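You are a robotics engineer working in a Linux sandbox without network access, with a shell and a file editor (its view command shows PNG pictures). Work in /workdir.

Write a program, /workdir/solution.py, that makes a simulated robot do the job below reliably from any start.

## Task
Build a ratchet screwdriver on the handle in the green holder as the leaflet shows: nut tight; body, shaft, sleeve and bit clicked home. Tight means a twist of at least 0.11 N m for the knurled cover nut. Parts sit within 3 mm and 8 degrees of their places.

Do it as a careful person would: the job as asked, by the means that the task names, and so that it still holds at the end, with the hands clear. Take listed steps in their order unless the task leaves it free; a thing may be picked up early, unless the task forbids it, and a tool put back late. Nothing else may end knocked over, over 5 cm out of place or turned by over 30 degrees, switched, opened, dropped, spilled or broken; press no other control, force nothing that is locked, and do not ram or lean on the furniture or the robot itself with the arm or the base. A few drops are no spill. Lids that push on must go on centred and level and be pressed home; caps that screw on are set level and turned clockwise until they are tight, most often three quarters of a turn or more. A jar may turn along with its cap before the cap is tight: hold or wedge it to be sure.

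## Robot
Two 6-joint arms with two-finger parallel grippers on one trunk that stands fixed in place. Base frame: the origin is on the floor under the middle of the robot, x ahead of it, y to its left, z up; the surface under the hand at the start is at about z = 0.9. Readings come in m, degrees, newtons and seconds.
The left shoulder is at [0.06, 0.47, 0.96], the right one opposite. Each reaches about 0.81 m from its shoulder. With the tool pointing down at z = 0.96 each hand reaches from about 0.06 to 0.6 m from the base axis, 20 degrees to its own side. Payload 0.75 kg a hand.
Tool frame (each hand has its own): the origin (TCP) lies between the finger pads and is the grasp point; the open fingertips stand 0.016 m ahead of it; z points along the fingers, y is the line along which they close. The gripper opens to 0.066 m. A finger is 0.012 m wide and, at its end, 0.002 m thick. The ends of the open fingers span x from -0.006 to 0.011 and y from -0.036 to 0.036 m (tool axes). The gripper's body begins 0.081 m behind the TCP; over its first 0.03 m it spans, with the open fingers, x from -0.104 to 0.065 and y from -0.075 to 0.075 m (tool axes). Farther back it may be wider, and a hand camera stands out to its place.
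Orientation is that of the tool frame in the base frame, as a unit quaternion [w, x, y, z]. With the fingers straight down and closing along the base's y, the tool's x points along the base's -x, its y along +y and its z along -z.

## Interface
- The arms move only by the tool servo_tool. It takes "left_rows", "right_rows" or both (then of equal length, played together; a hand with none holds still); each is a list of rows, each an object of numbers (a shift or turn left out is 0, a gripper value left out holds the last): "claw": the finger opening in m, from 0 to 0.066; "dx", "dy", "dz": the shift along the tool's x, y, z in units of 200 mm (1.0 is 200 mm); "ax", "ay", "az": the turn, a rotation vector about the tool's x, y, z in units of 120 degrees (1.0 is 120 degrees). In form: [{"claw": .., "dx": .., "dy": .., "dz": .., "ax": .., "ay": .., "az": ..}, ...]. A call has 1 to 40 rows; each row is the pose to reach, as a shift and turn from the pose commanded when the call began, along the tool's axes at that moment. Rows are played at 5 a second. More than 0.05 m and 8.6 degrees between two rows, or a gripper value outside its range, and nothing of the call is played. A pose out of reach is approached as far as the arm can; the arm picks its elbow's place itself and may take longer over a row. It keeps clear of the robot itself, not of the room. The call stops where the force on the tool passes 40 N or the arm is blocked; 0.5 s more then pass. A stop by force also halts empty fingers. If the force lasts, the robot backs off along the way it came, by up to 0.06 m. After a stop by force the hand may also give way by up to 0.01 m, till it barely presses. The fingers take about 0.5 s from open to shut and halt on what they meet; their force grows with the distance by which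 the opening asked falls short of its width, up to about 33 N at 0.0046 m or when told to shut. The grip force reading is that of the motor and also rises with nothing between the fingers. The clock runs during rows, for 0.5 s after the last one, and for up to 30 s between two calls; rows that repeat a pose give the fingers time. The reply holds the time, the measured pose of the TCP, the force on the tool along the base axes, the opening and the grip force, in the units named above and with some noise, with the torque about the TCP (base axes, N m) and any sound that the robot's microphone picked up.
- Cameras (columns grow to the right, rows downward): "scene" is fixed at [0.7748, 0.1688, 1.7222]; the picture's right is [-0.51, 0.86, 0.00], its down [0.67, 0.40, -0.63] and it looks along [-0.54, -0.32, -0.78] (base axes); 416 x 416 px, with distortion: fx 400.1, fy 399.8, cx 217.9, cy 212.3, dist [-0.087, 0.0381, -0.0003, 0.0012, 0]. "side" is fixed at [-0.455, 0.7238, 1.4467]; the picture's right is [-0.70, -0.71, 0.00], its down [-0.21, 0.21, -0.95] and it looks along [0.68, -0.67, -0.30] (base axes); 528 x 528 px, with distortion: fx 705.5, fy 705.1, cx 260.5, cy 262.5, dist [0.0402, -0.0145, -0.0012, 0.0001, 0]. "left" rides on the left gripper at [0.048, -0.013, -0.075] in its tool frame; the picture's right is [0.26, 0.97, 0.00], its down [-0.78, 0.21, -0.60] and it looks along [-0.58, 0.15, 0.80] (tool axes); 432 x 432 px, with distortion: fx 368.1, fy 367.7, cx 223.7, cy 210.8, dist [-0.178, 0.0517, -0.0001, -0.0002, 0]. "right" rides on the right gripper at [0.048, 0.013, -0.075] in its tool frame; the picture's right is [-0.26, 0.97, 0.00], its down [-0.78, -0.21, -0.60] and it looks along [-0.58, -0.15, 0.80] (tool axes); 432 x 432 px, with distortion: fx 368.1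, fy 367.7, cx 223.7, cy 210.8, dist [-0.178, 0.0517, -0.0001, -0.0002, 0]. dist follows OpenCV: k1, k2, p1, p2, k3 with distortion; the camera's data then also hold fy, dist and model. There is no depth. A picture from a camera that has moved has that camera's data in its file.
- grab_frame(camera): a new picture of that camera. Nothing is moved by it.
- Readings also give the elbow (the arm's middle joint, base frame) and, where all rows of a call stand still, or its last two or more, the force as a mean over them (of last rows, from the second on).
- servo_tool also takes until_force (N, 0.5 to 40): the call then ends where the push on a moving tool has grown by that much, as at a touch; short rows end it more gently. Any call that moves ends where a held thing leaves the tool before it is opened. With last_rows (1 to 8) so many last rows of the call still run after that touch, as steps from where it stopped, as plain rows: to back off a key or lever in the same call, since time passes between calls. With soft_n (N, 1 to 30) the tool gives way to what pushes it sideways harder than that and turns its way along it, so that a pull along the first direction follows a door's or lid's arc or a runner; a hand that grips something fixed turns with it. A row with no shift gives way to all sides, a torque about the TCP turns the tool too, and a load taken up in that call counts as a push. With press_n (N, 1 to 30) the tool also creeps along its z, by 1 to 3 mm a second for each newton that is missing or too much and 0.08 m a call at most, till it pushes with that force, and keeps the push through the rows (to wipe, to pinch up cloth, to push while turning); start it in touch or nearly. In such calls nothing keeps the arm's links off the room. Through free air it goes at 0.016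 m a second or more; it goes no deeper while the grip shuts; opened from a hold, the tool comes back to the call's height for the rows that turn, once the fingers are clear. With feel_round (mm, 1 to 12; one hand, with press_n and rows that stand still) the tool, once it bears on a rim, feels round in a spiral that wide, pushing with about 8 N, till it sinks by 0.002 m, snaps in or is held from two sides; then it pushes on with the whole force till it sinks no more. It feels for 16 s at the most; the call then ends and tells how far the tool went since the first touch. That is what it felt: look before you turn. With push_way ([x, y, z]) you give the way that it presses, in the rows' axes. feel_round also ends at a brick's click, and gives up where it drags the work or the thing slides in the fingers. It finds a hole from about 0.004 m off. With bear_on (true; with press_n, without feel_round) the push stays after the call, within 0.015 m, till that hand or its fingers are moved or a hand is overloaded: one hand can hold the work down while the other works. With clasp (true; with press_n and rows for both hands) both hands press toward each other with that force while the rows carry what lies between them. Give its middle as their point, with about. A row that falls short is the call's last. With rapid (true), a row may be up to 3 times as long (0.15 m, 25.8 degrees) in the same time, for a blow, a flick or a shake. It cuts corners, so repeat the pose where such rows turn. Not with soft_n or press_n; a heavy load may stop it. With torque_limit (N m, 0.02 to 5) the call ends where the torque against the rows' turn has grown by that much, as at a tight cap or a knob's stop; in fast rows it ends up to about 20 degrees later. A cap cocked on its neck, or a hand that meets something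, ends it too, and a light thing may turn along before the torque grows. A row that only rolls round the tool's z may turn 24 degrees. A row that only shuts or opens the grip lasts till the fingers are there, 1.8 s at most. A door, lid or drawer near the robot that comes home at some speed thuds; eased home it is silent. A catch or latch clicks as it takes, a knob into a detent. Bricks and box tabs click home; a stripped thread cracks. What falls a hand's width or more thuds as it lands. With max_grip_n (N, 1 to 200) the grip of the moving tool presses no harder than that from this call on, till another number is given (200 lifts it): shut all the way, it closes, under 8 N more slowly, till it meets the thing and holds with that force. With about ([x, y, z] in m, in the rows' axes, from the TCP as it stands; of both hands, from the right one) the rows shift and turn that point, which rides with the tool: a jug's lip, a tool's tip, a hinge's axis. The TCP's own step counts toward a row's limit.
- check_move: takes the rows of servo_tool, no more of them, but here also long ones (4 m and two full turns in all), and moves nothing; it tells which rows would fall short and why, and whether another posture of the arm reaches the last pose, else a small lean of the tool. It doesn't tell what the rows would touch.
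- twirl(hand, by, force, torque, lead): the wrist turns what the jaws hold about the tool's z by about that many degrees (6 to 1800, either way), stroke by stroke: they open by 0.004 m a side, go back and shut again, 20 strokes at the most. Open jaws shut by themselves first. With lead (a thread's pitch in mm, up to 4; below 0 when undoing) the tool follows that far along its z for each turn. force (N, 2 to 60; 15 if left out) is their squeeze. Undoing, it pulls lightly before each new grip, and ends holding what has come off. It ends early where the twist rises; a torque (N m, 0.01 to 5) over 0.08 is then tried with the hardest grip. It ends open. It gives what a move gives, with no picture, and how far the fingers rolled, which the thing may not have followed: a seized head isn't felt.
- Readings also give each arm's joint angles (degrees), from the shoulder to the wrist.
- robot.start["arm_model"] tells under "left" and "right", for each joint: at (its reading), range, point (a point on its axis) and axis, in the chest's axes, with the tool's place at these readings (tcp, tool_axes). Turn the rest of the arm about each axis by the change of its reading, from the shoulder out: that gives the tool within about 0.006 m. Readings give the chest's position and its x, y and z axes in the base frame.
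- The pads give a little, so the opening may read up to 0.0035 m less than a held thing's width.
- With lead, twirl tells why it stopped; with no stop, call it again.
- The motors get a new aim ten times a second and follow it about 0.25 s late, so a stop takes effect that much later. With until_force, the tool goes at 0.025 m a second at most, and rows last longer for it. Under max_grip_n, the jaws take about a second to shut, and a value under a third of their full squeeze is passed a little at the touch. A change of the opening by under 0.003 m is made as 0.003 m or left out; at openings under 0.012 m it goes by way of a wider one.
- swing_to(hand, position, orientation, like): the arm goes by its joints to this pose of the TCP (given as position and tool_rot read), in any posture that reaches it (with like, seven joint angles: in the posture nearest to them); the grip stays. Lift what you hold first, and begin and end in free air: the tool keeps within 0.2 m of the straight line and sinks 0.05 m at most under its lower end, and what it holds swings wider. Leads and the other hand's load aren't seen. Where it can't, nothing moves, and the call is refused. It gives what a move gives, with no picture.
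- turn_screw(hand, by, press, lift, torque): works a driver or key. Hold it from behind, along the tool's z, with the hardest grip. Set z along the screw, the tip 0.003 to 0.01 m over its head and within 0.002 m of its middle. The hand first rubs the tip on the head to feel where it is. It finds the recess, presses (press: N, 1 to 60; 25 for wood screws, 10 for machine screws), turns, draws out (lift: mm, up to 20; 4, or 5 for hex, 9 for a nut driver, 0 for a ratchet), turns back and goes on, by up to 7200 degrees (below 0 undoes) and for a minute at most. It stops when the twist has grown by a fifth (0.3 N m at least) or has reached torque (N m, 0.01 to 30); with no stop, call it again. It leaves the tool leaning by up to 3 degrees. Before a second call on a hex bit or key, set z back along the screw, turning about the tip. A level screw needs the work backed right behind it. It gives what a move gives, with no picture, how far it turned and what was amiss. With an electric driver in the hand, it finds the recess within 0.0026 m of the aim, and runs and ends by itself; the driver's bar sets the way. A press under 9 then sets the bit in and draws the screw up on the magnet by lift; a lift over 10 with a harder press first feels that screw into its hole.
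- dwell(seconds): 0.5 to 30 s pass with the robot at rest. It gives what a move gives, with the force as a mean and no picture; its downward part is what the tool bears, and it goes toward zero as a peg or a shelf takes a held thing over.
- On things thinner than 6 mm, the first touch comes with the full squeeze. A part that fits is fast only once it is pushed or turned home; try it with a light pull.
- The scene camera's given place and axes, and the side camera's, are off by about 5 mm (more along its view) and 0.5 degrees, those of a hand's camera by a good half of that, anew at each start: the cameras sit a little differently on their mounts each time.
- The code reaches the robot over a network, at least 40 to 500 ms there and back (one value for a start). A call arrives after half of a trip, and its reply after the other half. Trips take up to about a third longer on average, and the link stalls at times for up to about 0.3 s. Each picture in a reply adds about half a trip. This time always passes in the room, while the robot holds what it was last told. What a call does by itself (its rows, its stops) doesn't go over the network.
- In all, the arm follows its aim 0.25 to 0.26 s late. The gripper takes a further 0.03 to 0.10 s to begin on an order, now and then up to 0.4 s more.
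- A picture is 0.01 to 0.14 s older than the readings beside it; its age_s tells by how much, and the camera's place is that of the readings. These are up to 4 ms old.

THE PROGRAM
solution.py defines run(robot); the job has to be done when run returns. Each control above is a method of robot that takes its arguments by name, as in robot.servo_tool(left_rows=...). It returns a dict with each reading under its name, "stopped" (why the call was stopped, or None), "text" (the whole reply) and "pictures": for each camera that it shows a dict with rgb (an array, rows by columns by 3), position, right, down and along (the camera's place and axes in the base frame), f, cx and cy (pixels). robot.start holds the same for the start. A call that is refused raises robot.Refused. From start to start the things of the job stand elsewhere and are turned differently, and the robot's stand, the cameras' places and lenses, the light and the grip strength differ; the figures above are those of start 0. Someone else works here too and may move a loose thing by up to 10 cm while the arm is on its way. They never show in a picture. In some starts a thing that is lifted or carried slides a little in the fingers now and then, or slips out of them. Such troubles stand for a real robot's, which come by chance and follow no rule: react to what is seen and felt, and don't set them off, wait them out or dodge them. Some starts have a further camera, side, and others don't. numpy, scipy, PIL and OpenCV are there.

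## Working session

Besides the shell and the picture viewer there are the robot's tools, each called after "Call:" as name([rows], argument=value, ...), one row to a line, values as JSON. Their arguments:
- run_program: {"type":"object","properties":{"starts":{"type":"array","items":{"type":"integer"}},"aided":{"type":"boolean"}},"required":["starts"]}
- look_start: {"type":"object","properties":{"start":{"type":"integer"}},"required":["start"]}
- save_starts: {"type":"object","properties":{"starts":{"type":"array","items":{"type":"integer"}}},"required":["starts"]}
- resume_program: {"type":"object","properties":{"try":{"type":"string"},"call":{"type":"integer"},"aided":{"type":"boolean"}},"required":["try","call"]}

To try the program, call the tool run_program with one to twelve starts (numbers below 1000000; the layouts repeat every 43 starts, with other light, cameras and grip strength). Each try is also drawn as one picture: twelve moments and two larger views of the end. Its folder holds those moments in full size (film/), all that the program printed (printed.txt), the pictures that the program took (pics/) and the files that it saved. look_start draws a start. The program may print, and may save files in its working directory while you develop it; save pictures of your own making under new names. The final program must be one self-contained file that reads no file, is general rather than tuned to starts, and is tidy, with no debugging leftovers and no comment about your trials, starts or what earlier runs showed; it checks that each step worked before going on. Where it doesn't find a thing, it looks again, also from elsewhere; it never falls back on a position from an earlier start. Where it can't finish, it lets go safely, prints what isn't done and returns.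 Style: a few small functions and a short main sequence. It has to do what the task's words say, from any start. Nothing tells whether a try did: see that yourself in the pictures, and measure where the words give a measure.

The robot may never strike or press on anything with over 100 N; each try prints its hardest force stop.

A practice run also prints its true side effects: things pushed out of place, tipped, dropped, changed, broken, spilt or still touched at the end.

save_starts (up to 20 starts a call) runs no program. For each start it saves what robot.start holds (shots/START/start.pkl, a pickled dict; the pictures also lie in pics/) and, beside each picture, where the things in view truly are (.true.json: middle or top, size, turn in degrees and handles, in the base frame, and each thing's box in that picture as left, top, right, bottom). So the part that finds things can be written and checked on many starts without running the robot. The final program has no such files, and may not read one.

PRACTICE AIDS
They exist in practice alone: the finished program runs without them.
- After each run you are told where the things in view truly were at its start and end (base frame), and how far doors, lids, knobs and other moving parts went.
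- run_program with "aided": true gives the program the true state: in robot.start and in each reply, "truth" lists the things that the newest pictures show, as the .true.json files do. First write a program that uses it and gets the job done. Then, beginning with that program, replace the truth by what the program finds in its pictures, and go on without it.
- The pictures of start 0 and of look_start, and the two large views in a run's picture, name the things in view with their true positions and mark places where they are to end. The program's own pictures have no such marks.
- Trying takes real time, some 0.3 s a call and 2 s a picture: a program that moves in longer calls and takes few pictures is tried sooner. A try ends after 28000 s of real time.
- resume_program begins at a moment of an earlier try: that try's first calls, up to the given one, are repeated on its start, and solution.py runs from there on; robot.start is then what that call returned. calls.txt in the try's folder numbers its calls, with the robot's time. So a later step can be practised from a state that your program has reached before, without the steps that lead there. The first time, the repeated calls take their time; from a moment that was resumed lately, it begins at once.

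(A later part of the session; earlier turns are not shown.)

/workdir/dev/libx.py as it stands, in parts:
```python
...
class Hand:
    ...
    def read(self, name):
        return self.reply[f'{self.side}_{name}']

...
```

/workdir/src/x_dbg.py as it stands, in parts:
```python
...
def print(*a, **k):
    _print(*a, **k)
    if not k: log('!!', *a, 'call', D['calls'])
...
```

```bash
cd /workdir/src; cat g_look.py
```

```text
# ---------------------------------------------------------------- looking

ROUGH = np.array([8, 8, 0, 0, 0, 1.5])
STILL, HELD = np.array([1, 1, 0.1, 0, 0, 0.4]), np.array([0.8, 0.15, 0.8, 0.5, 2, 2])
STANDING, SEATED = np.array([1, 1, 0.2, 0.7, 0.7, 2]), np.array([0.3, 0.3, 2, 0.7, 0.7, 1.5])


def travel(bench, hand, goal, opening=None):
    for other in bench.hands:
        if other is not hand and not other.resting():
            park(bench, other)
    fly(bench, hand, goal, opening)


def fly(bench, hand, goal, opening):
    load = bench.load(hand)
    hand.recall(goal)
    poses = route(hand, goal, max(hand.width(), opening or 0), Obstacles(bench.known(but=load)), load)
    hand.move(*poses, opening=opening)


def park(bench, hand):
    fly(bench, hand, hand.rest, None)
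    hand.swing(hand.rest)


def pivot(thing):
    """The frame, in its parent's, in which a thing may be off: held things turn about the fingertips."""
    if not isinstance(thing.parent, Hand) or abs(thing.local[1, 2]) > 0.7:
        return frame(thing.local[:3, 3])
    return TIP @ spin(y=azimuth(thing.local[[2, 0], 2]))


def look(bench, hand, anchor, loose={}, picture=None):
    """Corrects the hand's pose by the anchor, and those of the loose things {thing: spread}, from a picture.

    Returns how well the edges of each thing in view are matched."""
    picture, tool, things = picture or hand.snap(), hand.pose(), bench.known()
    loose = {**{thing: STILL for thing in things if thing.parent is None and thing is not anchor.root()},
             **{bench.handle: np.array([0.2, 0.2, 0.02, 0.4, 0.4, 0.7])}, **loose}
    pivots, masks = [pivot(thing) for thing in loose], hand.fingers(inv(hand.mount), hand.width())

    def locals_(x):
        return {thing: about @ nudged(np.eye(4), amounts) @ inv(about) @ thing.local
                for thing, about, amounts in zip(loose, pivots, x[6:].reshape(-1, 6))}

    def scene(x):
        moved, poses = locals_(x), {None: np.eye(4), hand: nudged(tool, x[:6])}
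        view = inv(poses[hand] @ hand.mount)

        def placed(thing):
            if thing not in poses:
                poses[thing] = placed(thing.parent) @ moved.get(thing, thing.local)
            return poses[thing]
        return [(thing.shape, view @ placed(thing)) for thing in things] + masks

    spread, best = np.concatenate([hand.doubt(), *loose.values()]) * np.tile(UNITS, 1 + len(loose)), (-1,)
    for scale in (1, 3):
        score, x, owners, match = fit(picture, scene, spread * scale)
        matches = {thing: match[owners == k].mean() for k, thing in enumerate(things) if (owners == k).sum() > 7}
        if score > best[0] + 0.02:
            best = score, x, matches
        if score > 0.5 and all(matches.get(thing, 1) > 0.45 for thing in (anchor, *loose) if thing.parent):
            break
    score, x, matches = best
    if score > 0.3:
        for thing, local in locals_(x).items():
            thing.local = local
        if any(match > 0.45 for thing, match in matches.items() if thing.parent is not hand):
            hand.correct(nudged(tool, x[:6]))
    return matches


def look_among(bench, hand, anchor, part, spread, candidates, picture):
    """Looks at the part in whichever of the candidate poses suits the picture best; the first is the likeliest."""
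    results = []
    for part.local in candidates:
        results.append((look(bench, hand, anchor, {part: spread}, picture).get(part, 0) + 0.02 * (not results), part.local))
    part.local = max(results, key=lambda result: result[0])[1]
    return look(bench, hand, anchor, {part: spread}, picture)


def watch(bench, hand, anchor, part, spread):
    """Looks at what is under the held part and at the part, which may have slid or swung in the fingers."""
    picture, local, about = hand.snap(), part.local, pivot(part)
    matches = look(bench, hand, anchor, {part: spread}, picture)
    if matches.get(part, 1) > 0.47:
        return matches
    slides = [about @ spin(y=swing) @ shift(z=-slide) @ inv(about) @ local for slide in range(-4, 13, 4) for swing in (-12, 0, 12)]
    return look_among(bench, hand, anchor, part, HELD, [part.local, *slides], picture)


def sight(picture, camera, doubt, shapes, attitudes, spots, blur, masks=()):
    """The best score and pose of a group of [(shape, pose)] in a picture from a camera that is off by about doubt."""
    def trial(pose):
        def scene(x):
            view = inv(nudged(camera, x[:6]))
            return [(shape, view @ where) for shape, where in [(s, nudged(pose, x[6:]) @ p) for s, p in shapes] + list(masks)]

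        score, x, _, _ = fit(picture, scene, np.r_[doubt, blur, blur, 0, 0, 0, 4] * np.tile(UNITS, 2))
        return score, nudged(pose, x[6:])

    poses = search(picture, inv(camera), shapes, attitudes, spots, blur)
    return max(map(trial, poses[:6]), key=lambda result: result[0], default=(0, None))


def overlook(bench, hand, spot):
    """A picture of the table toward a spot, from high above its near edge."""
    y = np.clip(spot[1], *sorted([hand.rest[1, 3], -hand.rest[1, 3] / 20]))
    place = within_reach(hand, frame([0.3, y, 1.15]) @ pointing(0, 0), 45)[:3, 3]
    travel(bench, hand, frame(place) @ pointing(azimuth(spot[:2] - place[:2] + [0.12, 0]), 0))
    picture = hand.snap()
    picture.cover(hand.fingers(inv(hand.mount), hand.width()))
    return picture


def sightings(bench, scene, shapes, attitudes, spots):
    """Where a large thing seems to be: in the scene picture, and then from the hands along the table."""
    yield sight(scene, scene.pose, np.repeat([5, 0.5], 3), shapes, attitudes, spots, 3)
    for y in (-0.05, -0.25, 0.1, 0.25):
        hand = bench.hands[y > 0]
        picture = overlook(bench, hand, np.array([0.45, y]))
        yield sight(picture, hand.pose() @ hand.mount, hand.doubt(), shapes, attitudes, spots, 7, hand.fingers(hand.pose(), 66))


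def locate(bench, scene, thing, yaws, spots, hands):
    """Finds a large thing with what it carries, and makes sure of it with these hands' cameras."""
    group = [other for other in bench.things if other.root() is thing]
    shapes = [(other.shape, inv(thing.pose()) @ other.pose()) for other in group if not other.kind or other.kind.width > 13]
    for score, pose in sightings(bench, scene, shapes, [spin(z=yaw) for yaw in yaws], spots):
        thing.local, found = pose if score > 0.4 else thing.local, score > 0.4
        for hand in hands if found else ():
            picture = overlook(bench, hand, pose[:2, 3])
            for other in group:
                other.known = True
            loose = {thing: ROUGH} if hand is hands[0] else {}
            found = found and look(bench, hand, thing, loose, picture).get(thing, 0) > 0.35
        for other in group:
            other.known = found
        if found:
            return True


def survey(bench):
    """Finds those of the large things whose places aren't known."""
    for hand in bench.hands:
        park(bench, hand)
    scene = Picture(bench.robot.grab_frame(camera='scene')['pictures']['scene'])
    if not bench.holder.known:
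        require(locate(bench, scene, bench.holder, range(-20, 21, 20), grid((0.25, 0.62), (-0.45, 0.2), 6), [bench.right]),
                'the holder is not to be seen')
    x, y = bench.holder.pose()[:2, 3]
    if not bench.leaflet.known:
        if locate(bench, scene, bench.leaflet, range(-15, 16, 3), grid((x + 0.12, x + 0.3), (y - 0.2, y + 0.1), 8), []):
            look(bench, bench.right, bench.holder, {bench.leaflet: ROUGH})
            bench.leaflet.shape = bench.leaflet.shape.mask()
    require(locate(bench, scene, bench.board, range(-60, 61, 4), grid((0.25, 0.62), (-0.2, 0.35), 6, TABLE + 0.025), bench.hands),
            'the parts board is not to be seen')


def attitudes(part):
    """The ways in which the part may rest on the origin."""
    standing = list(turned(np.eye(4), 15)[:part.kind.symmetry % 360 // 15 or 1])
    if part.name in ('body', 'gear', 'nut', 'sleeve'):
        standing += [pose @ spin(x=180) @ shift(z=-part.kind.height) for pose in standing]
    return standing + list(turned(np.eye(4), 10) @ lying(part))


def glance(bench, part, hand, spots):
    """Looks for the part on those of the spots that the hand sees. Returns a score, a pose and which spots these are."""
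    picture, others = hand.snap(), bench.known()
    look(bench, hand, bench.board, picture=picture)
    tool, camera, best = hand.pose(), hand.pose() @ hand.mount, (0, None)
    seen = Obstacles(others).seen(hand, tool, spots + [0, 0, 3 * MM])
    masks = [(thing.shape.mask(), thing.pose()) for thing in others if thing is not bench.board] + hand.fingers(tool, 66)
    picture.cover([(shape, inv(camera) @ pose) for shape, pose in masks])
    size = max(part.kind.height, part.kind.width)
    for speck in specks(picture, inv(camera), spots[seen & (bench.off_holes(spots) > 6)], size):
        near = spots[np.linalg.norm(spots - speck, axis=1) < (0.6 * size + 3) * MM]
        score, pose = sight(picture, camera, np.repeat([1, 0.2], 3), [(part.shape, np.eye(4))], attitudes(part), near, 2, masks)
        if score > 0.3:
            score += 0.5 * distinctness(picture, apply(inv(camera) @ pose, part.shape.skin))
            best = max(best, (score, pose), key=lambda result: result[0])
    return *best, seen


def approach(bench, points, distance, leans=(-5, 5, 15, 25)):
    """Takes a camera to where it sees the points, from this distance or else from farther. Returns its hand, if any."""
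    for share in (1, 1.25, 1.6):
        hand, tool = vantage(bench, points, distance * share, leans, Obstacles(bench.known()))
        if hand:
            travel(bench, hand, tool, 66)
            return hand


def verify(bench, hand, part):
    """Whether the hand's camera shows the part about where it should be; this also finds out how it is turned."""
    angles = range(0, part.kind.symmetry, 10) if part.kind.symmetry in (60, 180) and upright(part.pose()) else [0]
    part.known, picture = True, hand.snap()
    look(bench, hand, part.root(), {part: STANDING * 2 + SEATED}, picture)
    matches = look_among(bench, hand, part.root(), part, SEATED, [part.local @ spin(z=angle) for angle in angles], picture)
    part.known = bool(matches.get(part, 0) > 0.47)
    if part.parent is bench.board and not part.known:
        bench.board.known = matches.get(bench.board, 1) > 0.35
    return part.known


def still_there(bench, part):
    hand = approach(bench, part.points(), 0.15)
    return hand and verify(bench, hand, part)


def confirm(bench, part, pose, spots):
    """Whether the part, which seems to lie loose in this pose, shows there from close by."""
    points = apply(pose, part.shape.skin)
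    if hand := approach(bench, points, 0.15):
        score, pose, _ = glance(bench, part, hand, spots[np.linalg.norm((spots - points.mean(0))[:, :2], axis=1) < 0.025])
        if score > 0.75:
            part.put(bench.footing(pose), pose)
            return verify(bench, hand, part)


def find(bench, part):
    """Searches the table and the board for a part, beginning where it was last."""
    lost = part.local[:3, 3].any()
    if lost and still_there(bench, part):
        return
    if not bench.board.known:
        survey(bench)
        raise Mishap('the parts board has been moved')
    x, y = bench.holder.pose()[:2, 3]
    spots = bench.ground(grid((x - 0.135, x + 0.21), (y - 0.34, 0.42), 2))
    last = part.pose() if lost else (bench.board.pose() + bench.holder.pose()) / 2
    chances = 1 / (1 + (np.linalg.norm((spots - last[:3, 3])[:, :2], axis=1) / 0.12) ** 3)
    for _ in range(25):
        likeliest = spots[np.random.choice(len(spots), 300, p=chances / chances.sum())]
        near = np.linalg.norm(likeliest[:, None] - likeliest, axis=2) < 0.09
        points = likeliest[near[near.sum(1).argmax()]]
        chances[np.linalg.norm(spots - points.mean(0), axis=1) < 0.09] *= 0.7
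        if hand := approach(bench, points + [0, 0, 3 * MM], 0.27, (-35, -20, -5, 10)):
            score, pose, seen = glance(bench, part, hand, spots)
            chances[seen] *= 0.05
            if score > 0.65 and confirm(bench, part, pose, spots):
                return
    raise Mishap(f'the {part.name} is not to be seen')
```

```bash
cd /workdir/src; cat h_work.py x_dbg.py x_res.py x_arg.py mk.sh res.sh; cat ../dev/sm.sh
```

```text
# ---------------------------------------------------------------- handling the parts

ATTEMPTS = 6


def check(bench, hand, part, spread):
    """Looks at the part; if it is not where it should be, it counts as lost."""
    part.known = bool(look(bench, hand, part, {part: spread}).get(part, 1) > 0.4)
    require(part.known, f'the {part.name} is not where it was')


def pick(bench, part, move):
    def tool(height):
        return shift(z=height) @ part.pose() @ move.pick

    hand, obstacles = move.hand, Obstacles(bench.known(but=part))
    opening = next((move.width + gap for gap in (15, 12) if obstacles.room(hand, tool(0), move.width + gap) > 2), move.width + 9)
    clear = (part.points()[:, 2].max() - (tool(0) @ TIP)[2, 3]) / MM + 5
    travel(bench, hand, tool(clear + 20), opening)
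    check(bench, hand, part, STANDING)
    hand.move(tool(clear + 3))
    check(bench, hand, part, STANDING / 2)
    hand.settle(tool(clear + 3), TIP, 1, 3)
    hand.move(tool(2), step=6)
    check(bench, hand, part, STANDING / 2)
    hand.settle(tool(2), TIP, 0.5, 1.5)
    hand.dip(tool(-0.5 if upright(part.pose()) else -1), TIP)
    off = change(np.eye(4), inv(hand.pose() @ TIP) @ tool(0) @ TIP)
    part.width = hand.grip(0)
    part.known = bool(max(1.5, 0.6 * min(move.width, part.kind.width)) < part.width < move.width + 4)
    require(part.known, f'the fingers have missed the {part.name}')
    sunk = part.kind.mouth if part.parent is bench.host(part) else (bench.ground(part.points()) - part.points()).max() / MM
    part.parent, part.local = hand, TIP @ nudged(np.eye(4), off * [1, 0, 1, 0, 1, 0]) @ inv(move.hold @ TIP)
    hand.rise(14 + sunk)


def set_down(bench, hand, part, goal):
    """Brings the held part down till it rests at its goal on the table or the board."""
    travel(bench, hand, shift(z=20) @ goal.pose() @ inv(part.local))
    watch(bench, hand, bench.board, part, HELD)
    hand.move(shift(z=9) @ goal.pose() @ inv(part.local))
    look(bench, hand, bench.board, {part: HELD / 2})
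    hand.settle(shift(z=6) @ goal.pose() @ inv(part.local), part.local, 1.5, 2)
    hand.touch(part.local)


def insert(bench, hand, part, place, goal):
    """Brings the held part down into its goal, as far as it goes freely; after a miss, a little aside and turned."""
    def tool(height, aside=(0, 0), twist=0):
        return shift(*aside, height) @ goal.pose() @ spin(z=twist) @ inv(part.local)

    def looks_right(spread):
        matches = watch(bench, hand, place.parent, part, spread)
        require(hand.width() > part.width / 2, f'the {part.name} has slipped out')
        require(matches.get(part, 1) > 0.36, f'the {part.name} is askew in the fingers')
        return any(match > 0.45 and thing.root() is place.parent.root() for thing, match in matches.items())

    for attempt, twist in enumerate((0, 0, 6, -6, 12, -12, 18, -18, 24, -24, 30)):
        travel(bench, hand, tool(place.mouth + 18))
        if not looks_right(HELD):
            hand.checked = None
            continue
        hand.move(tool(place.mouth + 6, twist=twist))
        looks_right(HELD / 2)
        aside = np.random.normal(0, min(0.3 * attempt, 0.6), 2)
        if part.name.startswith('pawl'):
            aside += 0.08 * (place.parent.pose()[:2, :2] @ part.kind.seat[:2])
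        hand.enter(tool(place.mouth, aside, twist), part.local)
        hand.sink(tool(place.depth, aside, twist), part.local)
        match = watch(bench, hand, place.parent, part, HELD / 2).get(part, 1)
        if match > 0.3 and hand.above(tool(place.depth), part.local) < min(4.5, (place.mouth - place.depth) / 2):
            return
        hand.rise(place.mouth + 5 - hand.above(tool(0), part.local))
    raise Mishap(f'the {part.name} does not go in')


def carry(bench, part, move):
    """Takes the part, unless it is held already, to the move's target and lets go of it."""
    hand, place, goal, sure = move.hand, move.place, Thing('goal', None), upright(part.pose())
    goal.put(place.parent or bench.footing(move.target), move.target)
    if part.parent is not hand:
        pick(bench, part, move)
    if place.mouth:
        insert(bench, hand, part, place, goal)
    else:
        set_down(bench, hand, part, goal)
    top = (part.points()[:, 2].max() - (hand.pose() @ TIP)[2, 3]) / MM
    hand.grip(max(hand.width() + 7, part.kind.width + 6))
    kept = [0, 0, 0.6 * (part.kind.push is not None)] if place.mouth else [1, 1, 0]
    part.put(goal.parent, frame((part.pose() - goal.pose())[:3, 3] * kept) @ goal.pose())
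    part.known = sure
    hand.rise(top + 12)


def proud(part):
    """By how many mm the part stands above its seat."""
    return part.local[2, 3] / MM - part.kind.seat[2]


def push(bench, part):
    """Presses the part down till it clicks: with the fingertips on its top, or the pointed bit between them."""
    hand, kind, obstacles = bench.right, part.kind, Obstacles(bench.known(but=part))
    pointed, opening = kind.name == 'bit', kind.push or 0
    corner, top = shift(8.8, 0, 16), shift(z=16 if pointed else kind.height)
    ways = np.array([top @ pointing(heading, lean) @ inv(corner)
                     for heading in (50, 90, 130, -50, -90, -130) for lean in range(3, 46, 4)])
    way = ways[np.argmin([strain(hand, tool) + crowding(obstacles.room(hand, tool, opening)) for tool in part.pose() @ ways])]
    travel(bench, hand, shift(z=22) @ part.pose() @ way, opening)
    check(bench, hand, part, SEATED)
    hand.move(shift(z=6) @ part.pose() @ way)
    check(bench, hand, part, SEATED / 2)
    if pointed:
        hand.settle(part.pose() @ way, corner, 0.5)
        part.known = hand.grip(0) > 2.5
        require(part.known, f'the fingers have missed the {part.name}')
    else:
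        hand.enter(part.pose() @ way, corner)
    for force in (12, 18, 23, 27) if kind.push is not None else (6,):
        if not hand.clicked and hand.above(bench.seat(part) @ way, corner) > -5:
            hand.press(corner, force)
    hand.grip(opening)
    part.local[2, 3] = kind.seat[2] * MM
    hand.rise(20)


def stroke(hand, tools):
    """Turns what the hand grips through these poses; returns the twists felt on the way."""
    twists = []
    for pair in zip(tools[1::2], tools[2::2]):
        hand.move(*pair, learn=False)
        twists.append(-np.dot(hand.read('torque'), hand.reading()[:3, 2]))
        if min(twists[-2:]) > 0.17 and len(twists) > 1:
            break
    return twists


def tighten(bench, nut):
    """Turns the nut clockwise, stroke by stroke, till it is down and the fingers slip on it."""
    hand, obstacles, angles = bench.right, Obstacles(bench.known(but=nut)), range(60, -61, -15)
    ways = np.array([[spin(z=angle) for angle in angles] @ grasp for grasp in grasps(nut, nut.pose()).tools])
    strains = strain(hand, nut.pose() @ ways).max(1)
    way = next((ways[k] for k in np.argsort(strains)
                if min(obstacles.room(hand, tool, 50) for tool in nut.pose() @ ways[k, ::2]) > 1), ways[strains.argmin()])
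    travel(bench, hand, shift(z=25) @ nut.pose() @ way[0], 50)
    check(bench, hand, nut, SEATED * [1, 1, 1, 1, 1, 0])
    for count in range(16):
        hand.move(nut.pose() @ way[0], step=8)
        check(bench, hand, nut, SEATED * [1, 1, 0.5, 1, 1, 0])
        hand.settle(nut.pose() @ way[0], TIP, 0.7, 1.5)
        hand.grip(0, 26 if count < 12 else 200)
        twists = stroke(hand, [shift(z=-0.05 * k) @ tool for k, tool in enumerate(nut.pose() @ way)])
        hand.grip(50)
        if min(twists[-2:]) > 0.17:
            return hand.rise(25)
        hand.move(*(nut.pose() @ way)[-3::-2], step=30)
    raise Mishap('the nut does not get tight')


def secure(bench, part):
    """Gets a part that is on its host home, and makes sure that it is."""
    hand, kind = bench.right, part.kind
    check(bench, hand, part, SEATED)
    if kind.name == 'nut':
        tighten(bench, part)
    elif kind.push is not None and not hand.clicked or proud(part) > 2:
        push(bench, part)
    if kind.name == 'nut' or kind.push is not None or proud(part) > 2:
        check(bench, hand, part, SEATED)
    require(proud(part) < (2 if kind.push is None or hand.clicked else 0.5), f'the {part.name} is not home')
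    part.local = shift(*kind.seat) @ spin(z=azimuth(part.local[:, 0]))


def put_down(bench, hand, part):
    """Sets the held part down wherever that works; it will have to be looked for."""
    obstacles, hold = Obstacles(bench.known(but=part)), inv(part.local)[None]
    places = [stand(bench, part, attitude, obstacles) for attitude in (np.eye(4), lying(part))]
    for place in [spare_hole(bench), *places[::-1]] if part.name == 'shaft' else places[::-1 if part.name == 'bit' else 1]:
        move = easiest(hand, Grasps(hold, hold, np.array([hand.width()]), np.zeros(1)), place, obstacles)
        if move.hand and part.parent is hand:
            with suppress(Mishap):
                carry(bench, part, move)
                part.known = False
    require(part.parent is not hand, f'the {part.name} can not be put down')


def write_off(bench, part):
    """Notes that the part has left the fingers: it may have dropped into its seat, into its rack or straight down."""
    pose, part.known = part.pose(), False
    part.put(None, frame(bench.ground(pose[None, :3, 3])[0]))
    for parent, place in ((bench.host(part), part.kind.seat), (bench.board, part.kind.rack)):
        if place and np.linalg.norm((parent.pose() @ shift(*place) - pose)[:2, 3]) < 8 * MM:
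            part.parent, part.local = parent, shift(*place) @ spin(z=azimuth((inv(parent.pose()) @ pose)[:, 0]))


def recover(bench):
    """After a mishap the hands let go of what is not theirs, back off, and put down what they still hold."""
    for hand in bench.hands:
        if (part := bench.load(hand)) and hand.grip(0) < part.width / 2:
            write_off(bench, part)
        if not hand.resting():
            with suppress(Mishap, bench.robot.Refused):
                if not bench.load(hand):
                    hand.grip(hand.width() + 6)
                hand.move(within_reach(hand, shift(z=35) @ hand.pose()), step=6, learn=False)
            with suppress(bench.robot.Refused):
                hand.swing(hand.reading())
        if bench.load(hand):
            put_down(bench, hand, part)


def persist(bench, job, *arguments):
    """Does a job; after a mishap it goes on from what has come of that."""
    for attempt in range(ATTEMPTS):
        try:
            if attempt:
                recover(bench)
            return job(bench, *arguments)
        except (Mishap, bench.robot.Refused) as mishap:
            print(trouble := str(mishap))
    raise Mishap(trouble)


def mount(bench, part):
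    """Gets the part from wherever it is to its seat. One that has twice not gone home is lifted off and set on anew."""
    for _ in range(7):
        if not part.known:
            find(bench, part)
        if part.parent is bench.host(part) and (part.misfits < 2 or proud(part) < 1):
            part.misfits += 1
            return secure(bench, part)
        move, part.misfits = next_move(bench, part), 0
        part.known = bool(move.hand)
        require(move.hand, f'the hands find no way to take the {part.name} to its place')
        carry(bench, part, move)
    raise Mishap(f'the {part.name} has not got to its seat')


def fetch_early(bench, part):
    """Finds the loose part, and moves it now if the finished screwdriver would be in the way of taking it."""
    if not part.known:
        find(bench, part)
    later = bench.finished(but=part)
    if (late := next_move(later, part)).cost > 5 * RELAY and (early := next_move(bench, part, later)).cost < late.cost - RELAY:
        carry(bench, part, early)
        find(bench, part)


def withdraw(bench):
    for hand in bench.hands:
        if not hand.resting():
            park(bench, hand)


def run(robot):
    bench = Bench(robot)
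    left = list(bench.parts)
    try:
        persist(bench, survey)
        with suppress(Mishap):
            persist(bench, fetch_early, left[-1])
        while left:
            bench.right.clicked = False
            persist(bench, mount, left[0])
            left.pop(0)
    except Mishap:
        print('Not done:', ', '.join(part.name for part in left))
        with suppress(Mishap):
            persist(bench, recover)
    with suppress(Mishap):
        persist(bench, withdraw)


import pickle, os, time, traceback
LOGF = open('log.txt', 'w')
np.set_printoptions(suppress=True, linewidth=200)
D = dict(n=0, calls=0, last=None, fits=[], t0=time.time(), rep=None)
def log(*a): print(*a, file=LOGF, flush=True)
_print = print
def print(*a, **k):
    _print(*a, **k)
    if not k: log('!!', *a, 'call', D['calls'])
def fmt(v): return '[' + ' '.join(f'{a:.1f}' for a in np.asarray(v) / UNITS[:len(v)]) + ']'
def draw(pic, shapes, name, scale=2):
    im = cv2.resize((255 * (pic.rgb[..., ::-1] / 255.) ** .75).astype(np.uint8), None, fx=scale, fy=scale, interpolation=cv2.INTER_CUBIC)
    if shapes:
        for p in pic.outline(shapes, 3)[2]: cv2.circle(im, tuple(np.round(((p + .5) * scale - .5) * 16).astype(int)), 11, (0, 0, 255), -1, cv2.LINE_AA, 4)
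    cv2.imwrite(name + '.jpg', im, [1, 85])
WORD = {'body': 'ratchet body', 'nut': 'cover nut', 'bit': 'head bit', 'handle': 'bare', 'holder': 'bare'}
def tru(name):
    w = WORD.get(name, name.split()[0])
    return ' | '.join(f"{t['centre'][:2]} y{t['yaw']:.0f} t{t['tilt']} z{t['foot_top_z'][0]}" for t in (D['last'] or {}).get('truth', []) if w in t['name'] and 'socket' not in t['name'])
class Counted:
    def __init__(s, r): s.r = r; s.start = r.start; s.Refused = r.Refused
    def __getattr__(s, k):
        def f(**a):
            D['calls'] += 1; r = getattr(s.r, k)(**a)
            if k == 'grab_frame': D['last'] = r
            else:
                D['rep'] = r
                extra = [l for l in r['text'].split('\n') if l and not l.startswith(('left', 'right', 'chest', 'clock', 'stops so', 'stopped'))]
                if extra or r['stopped']: log('     <', D['calls'], r['stopped'] or '', *[e[:150] for e in extra])
            return r
        return f
def force(h): return f"F{list(h.read('wrist_force'))} w{h.width():.1f}"
def wrap(name):
    def deco(g):
        f = globals()[name]; globals()[name] = lambda *a, **k: g(f, *a, **k)
    return deco
@wrap('fit')
def _(f, picture, scene, spread):
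    r = f(picture, scene, spread); D['fits'].append((picture, scene(r[1]), r)); return r
@wrap('look')
def _(f, bench, hand, anchor, loose={}, picture=None):
    D['fits'] = []; old = hand.pose(); olds = {t: t.pose() for t in loose}; locs = {t: t.local for t in loose}; d = hand.doubt()[0]
    m = f(bench, hand, anchor, loose, picture)
    if D.get('quiet'): D['quiet'] -= 1; D['among'].append(m.get(next(iter(loose)), 0)); return m
    D['n'] += 1
    pic, shapes, r = max(D['fits'], key=lambda e: e[2][0]); who = next(iter(loose), anchor)
    draw(pic, shapes, f"{D['n']:03d}{who.name.replace(' ', '')}")
    D.setdefault('shots', []).append((D['n'], hand.side, D['last']['pictures'].get(hand.side), old, hand.mount, hand.width()))
    log('   look', D['n'], hand.side[0], 'd%.1f' % d, fmt(change(old, hand.pose())), '/'.join('%.2f' % e[2][0] for e in D['fits']), f'{anchor.name}:{m.get(anchor, -1):.2f}' * (anchor is not who),
        f'{who.name}:{m.get(who, -1):.2f}', *[fmt(change(locs[t], t.local)) for t in loose], 'T', tru(who.name))
    return m
@wrap('sight')
def _(f, picture, camera, *a):
    D['fits'] = []; t0 = time.time(); s, pose = f(picture, camera, *a); D['n'] += 1
    if D['fits']: pic, shapes, r = max(D['fits'], key=lambda e: e[2][0]); draw(pic, shapes, f"{D['n']:03d}sight")
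    log('   sight', D['n'], *['%.2f' % e[2][0] for e in D['fits']], pose is not None and (pose[:3, 3].round(3).tolist(), round(pose[2, 2], 1), round(azimuth(pose[:, 0 if pose[2, 2] > .7 else 2]))), '%.0fs' % (time.time() - t0))
    return s, pose
@wrap('next_move')
def _(f, bench, part, later=None):
    t0 = time.time(); m = f(bench, part, later); q = lambda t: (joints(m.hand.side, t) / DEG).round().astype(int).tolist()
    lean = lambda t: round(np.arccos(-t[2, 2]) / DEG * np.sign(-t[2, 0]))
    if m.hand: log(' plan', part.name, m.hand.side, 'cost %.0f' % m.cost, 'lean', lean(part.pose() @ m.pick), lean(m.target @ m.hold), 'w%.0f' % m.width, 'to', getattr(m.place.parent, 'name', 'table'), 'up' * bool(upright(m.target)), m.target[:3, 3].round(3).tolist(), q(part.pose() @ m.pick), q(m.target @ m.hold), '%.0fs' % (time.time() - t0))
    else: log(' plan none')
    return m
@wrap('pick')
def _(f, bench, part, move):
    f(bench, part, move); log('  picked', force(move.hand))
@wrap('insert')
def _(f, bench, hand, part, place, goal):
    f(bench, hand, part, place, goal); log('  release', fmt(change(goal.pose(), part.pose())), force(hand))
@wrap('set_down')
def _(f, bench, hand, part, goal):
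    f(bench, hand, part, goal); log('  release', fmt(change(goal.pose(), part.pose())), force(hand))
@wrap('look_among')
def _(f, bench, hand, anchor, part, spread, candidates, picture):
    D['quiet'] = len(candidates); D['among'] = []; m = f(bench, hand, anchor, part, spread, candidates, picture)
    log('    among', *['%.0f' % (100 * v) for v in D['among']], fmt(change(candidates[0], part.local)), 'yaw %.0f' % azimuth(part.pose()[:, 0])); return m
@wrap('stroke')
def _(f, hand, tools):
    r = f(hand, tools); log('  stroke', np.round(r, 2), force(hand)); return r
@wrap('recover')
def _(f, bench):
    log(' recover', [getattr(bench.load(h), 'name', None) for h in bench.hands], [round(h.width(), 1) for h in bench.hands]); f(bench)
@wrap('find')
def _(f, bench, part):
    log(' find', part.name); f(bench, part); log(' found', part.pose()[:3, 3].round(3), 'T', tru(part.name))
@wrap('mount')
def _(f, bench, part):
    state = [{k: v for k, v in h.__dict__.items() if k != 'robot'} for h in bench.hands], [(getattr(t.parent, 'name', None), t.local, t.known) for t in bench.things], D['calls'], D['n']
    for h in state[0]: h['reply'] = {k: v for k, v in h['reply'].items() if k != 'pictures'}
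    name = f"state_{part.name.replace(' ', '')}"; D[name] = D.get(name, -1) + 1; pickle.dump(state, open(name + str(D[name] or '') + '.pkl', 'wb'))
    log('MOUNT', part.name, 'call', D['calls'], 'clock', D['rep']['clock'], 'real %.0f' % (time.time() - D['t0'])); f(bench, part)
    log('DONE', part.name, 'yaw %.0f' % azimuth(part.pose()[:, 0]), 'T', tru(part.name))
for _name in ('enter', 'sink', 'press'):
    def _w(f, name):
        def g(self, a, b):
            c = D['calls']; f(self, a, b)
            log('    ', name, fmt(change(a @ b, self.pose() @ b)) if name != 'press' else b, force(self), D['calls'] - c)
        return g
    setattr(Hand, _name, _w(getattr(Hand, _name), _name))
def resumed(robot, path):
    H, T, D['calls'], D['n'] = pickle.load(open(path, 'rb')); Hand.mount_error = lambda s: np.zeros(6)
    bench = Bench(robot); by = {t.name: t for t in bench.things}; D['rep'] = H[0]['reply']
    for h, d in zip(bench.hands, H): h.__dict__.update(d)
    for t, (p, l, k) in zip(bench.things, T): t.parent, t.local, t.known = by.get(p), l, k
    bench.leaflet.shape = bench.leaflet.shape.mask()
    return bench
@wrap('run')
def _(f, robot):
    try: f(Counted(robot))
    except Exception: log(traceback.format_exc()); raise
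    finally: pickle.dump(D.get('shots'), open('shots.pkl', 'wb')); log('END calls', D['calls'], 'real %.0f' % (time.time() - D['t0']))


def run(robot):
    bench = resumed(Counted(robot), PATH)
    try:
        for part in bench.parts[[p.name for p in bench.parts].index(FIRST):]:
            bench.right.clicked = False
            persist(bench, mount, part)
        persist(bench, withdraw)
    except Exception: log(traceback.format_exc())
    pickle.dump(D.get('shots'), open('shots.pkl', 'wb'))
PATH, FIRST = '/workdir/runs/031_start7/state_bit.pkl', 'bit'
cd /workdir/src; cat a_geo.py b_vis.py c_mod.py d_hand.py e_bench.py f_plan.py g_look.py h_work.py > ../dev/libx.py; cat ../dev/libx.py "$@" > ../solution.py; python -c "import ast;ast.parse(open('../solution.py').read())"
cd /workdir/src; echo "PATH, FIRST = '/workdir/runs/$1/state_$(echo $2 | tr -d ' ').pkl', '$2'" > x_arg.py; sh mk.sh x_dbg.py x_res.py x_arg.py $3; grep "MOUNT $2" ../runs/$1/log.txt | head -1
# summary of tries: sm.sh 033
cd /workdir/runs; for d in $1_start*; do echo "== $d $(tail -1 $d/log.txt)"; grep -E "^!!|^ recover|^ found" $d/log.txt | cut -c1-${2:-130} | uniq | head -${3:-14}; done
```

```bash
cd /workdir/src; sed -i 's/grasps(nut, nut.pose()).tools/grasps(nut, nut.pose()).holds/' h_work.py; grep -n "\.tools\|NoWay\|peephole\|move\.tool\b" *.py; sh mk.sh x_dbg.py; cd ..; python - <<'E'
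import ast,builtins,sys
src=open('dev/libx.py').read()
t=ast.parse(src)
import symtable
top=symtable.symtable(src,'x','exec')
g={s.get_name() for s in top.get_symbols() if s.is_assigned() or s.is_imported() or s.is_namespace()}
used=set()
def walk(tb):
    for s in tb.get_symbols():
        if s.is_global() and s.is_referenced() or (tb is top and s.is_referenced()):
            used.add(s.get_name())
            if s.get_name() not in g and not hasattr(builtins,s.get_name()): print('undefined',s.get_name(),tb.get_name())
    for c in tb.get_children(): walk(c)
walk(top)
print('unused',g-used)
attrs={n.attr for n in ast.walk(t) if isinstance(n,ast.Attribute)}
defs={n.name for n in ast.walk(t) if isinstance(n,ast.FunctionDef)}
print('unused methods',[d for d in defs if d not in attrs and d not in used])
E
```

```text
unused {'run'}
unused methods ['least', 'locals_', 'scaled', 'run', 'scene', 'tool', 'placed', '__init__', 'trial', 'looks_right']
```

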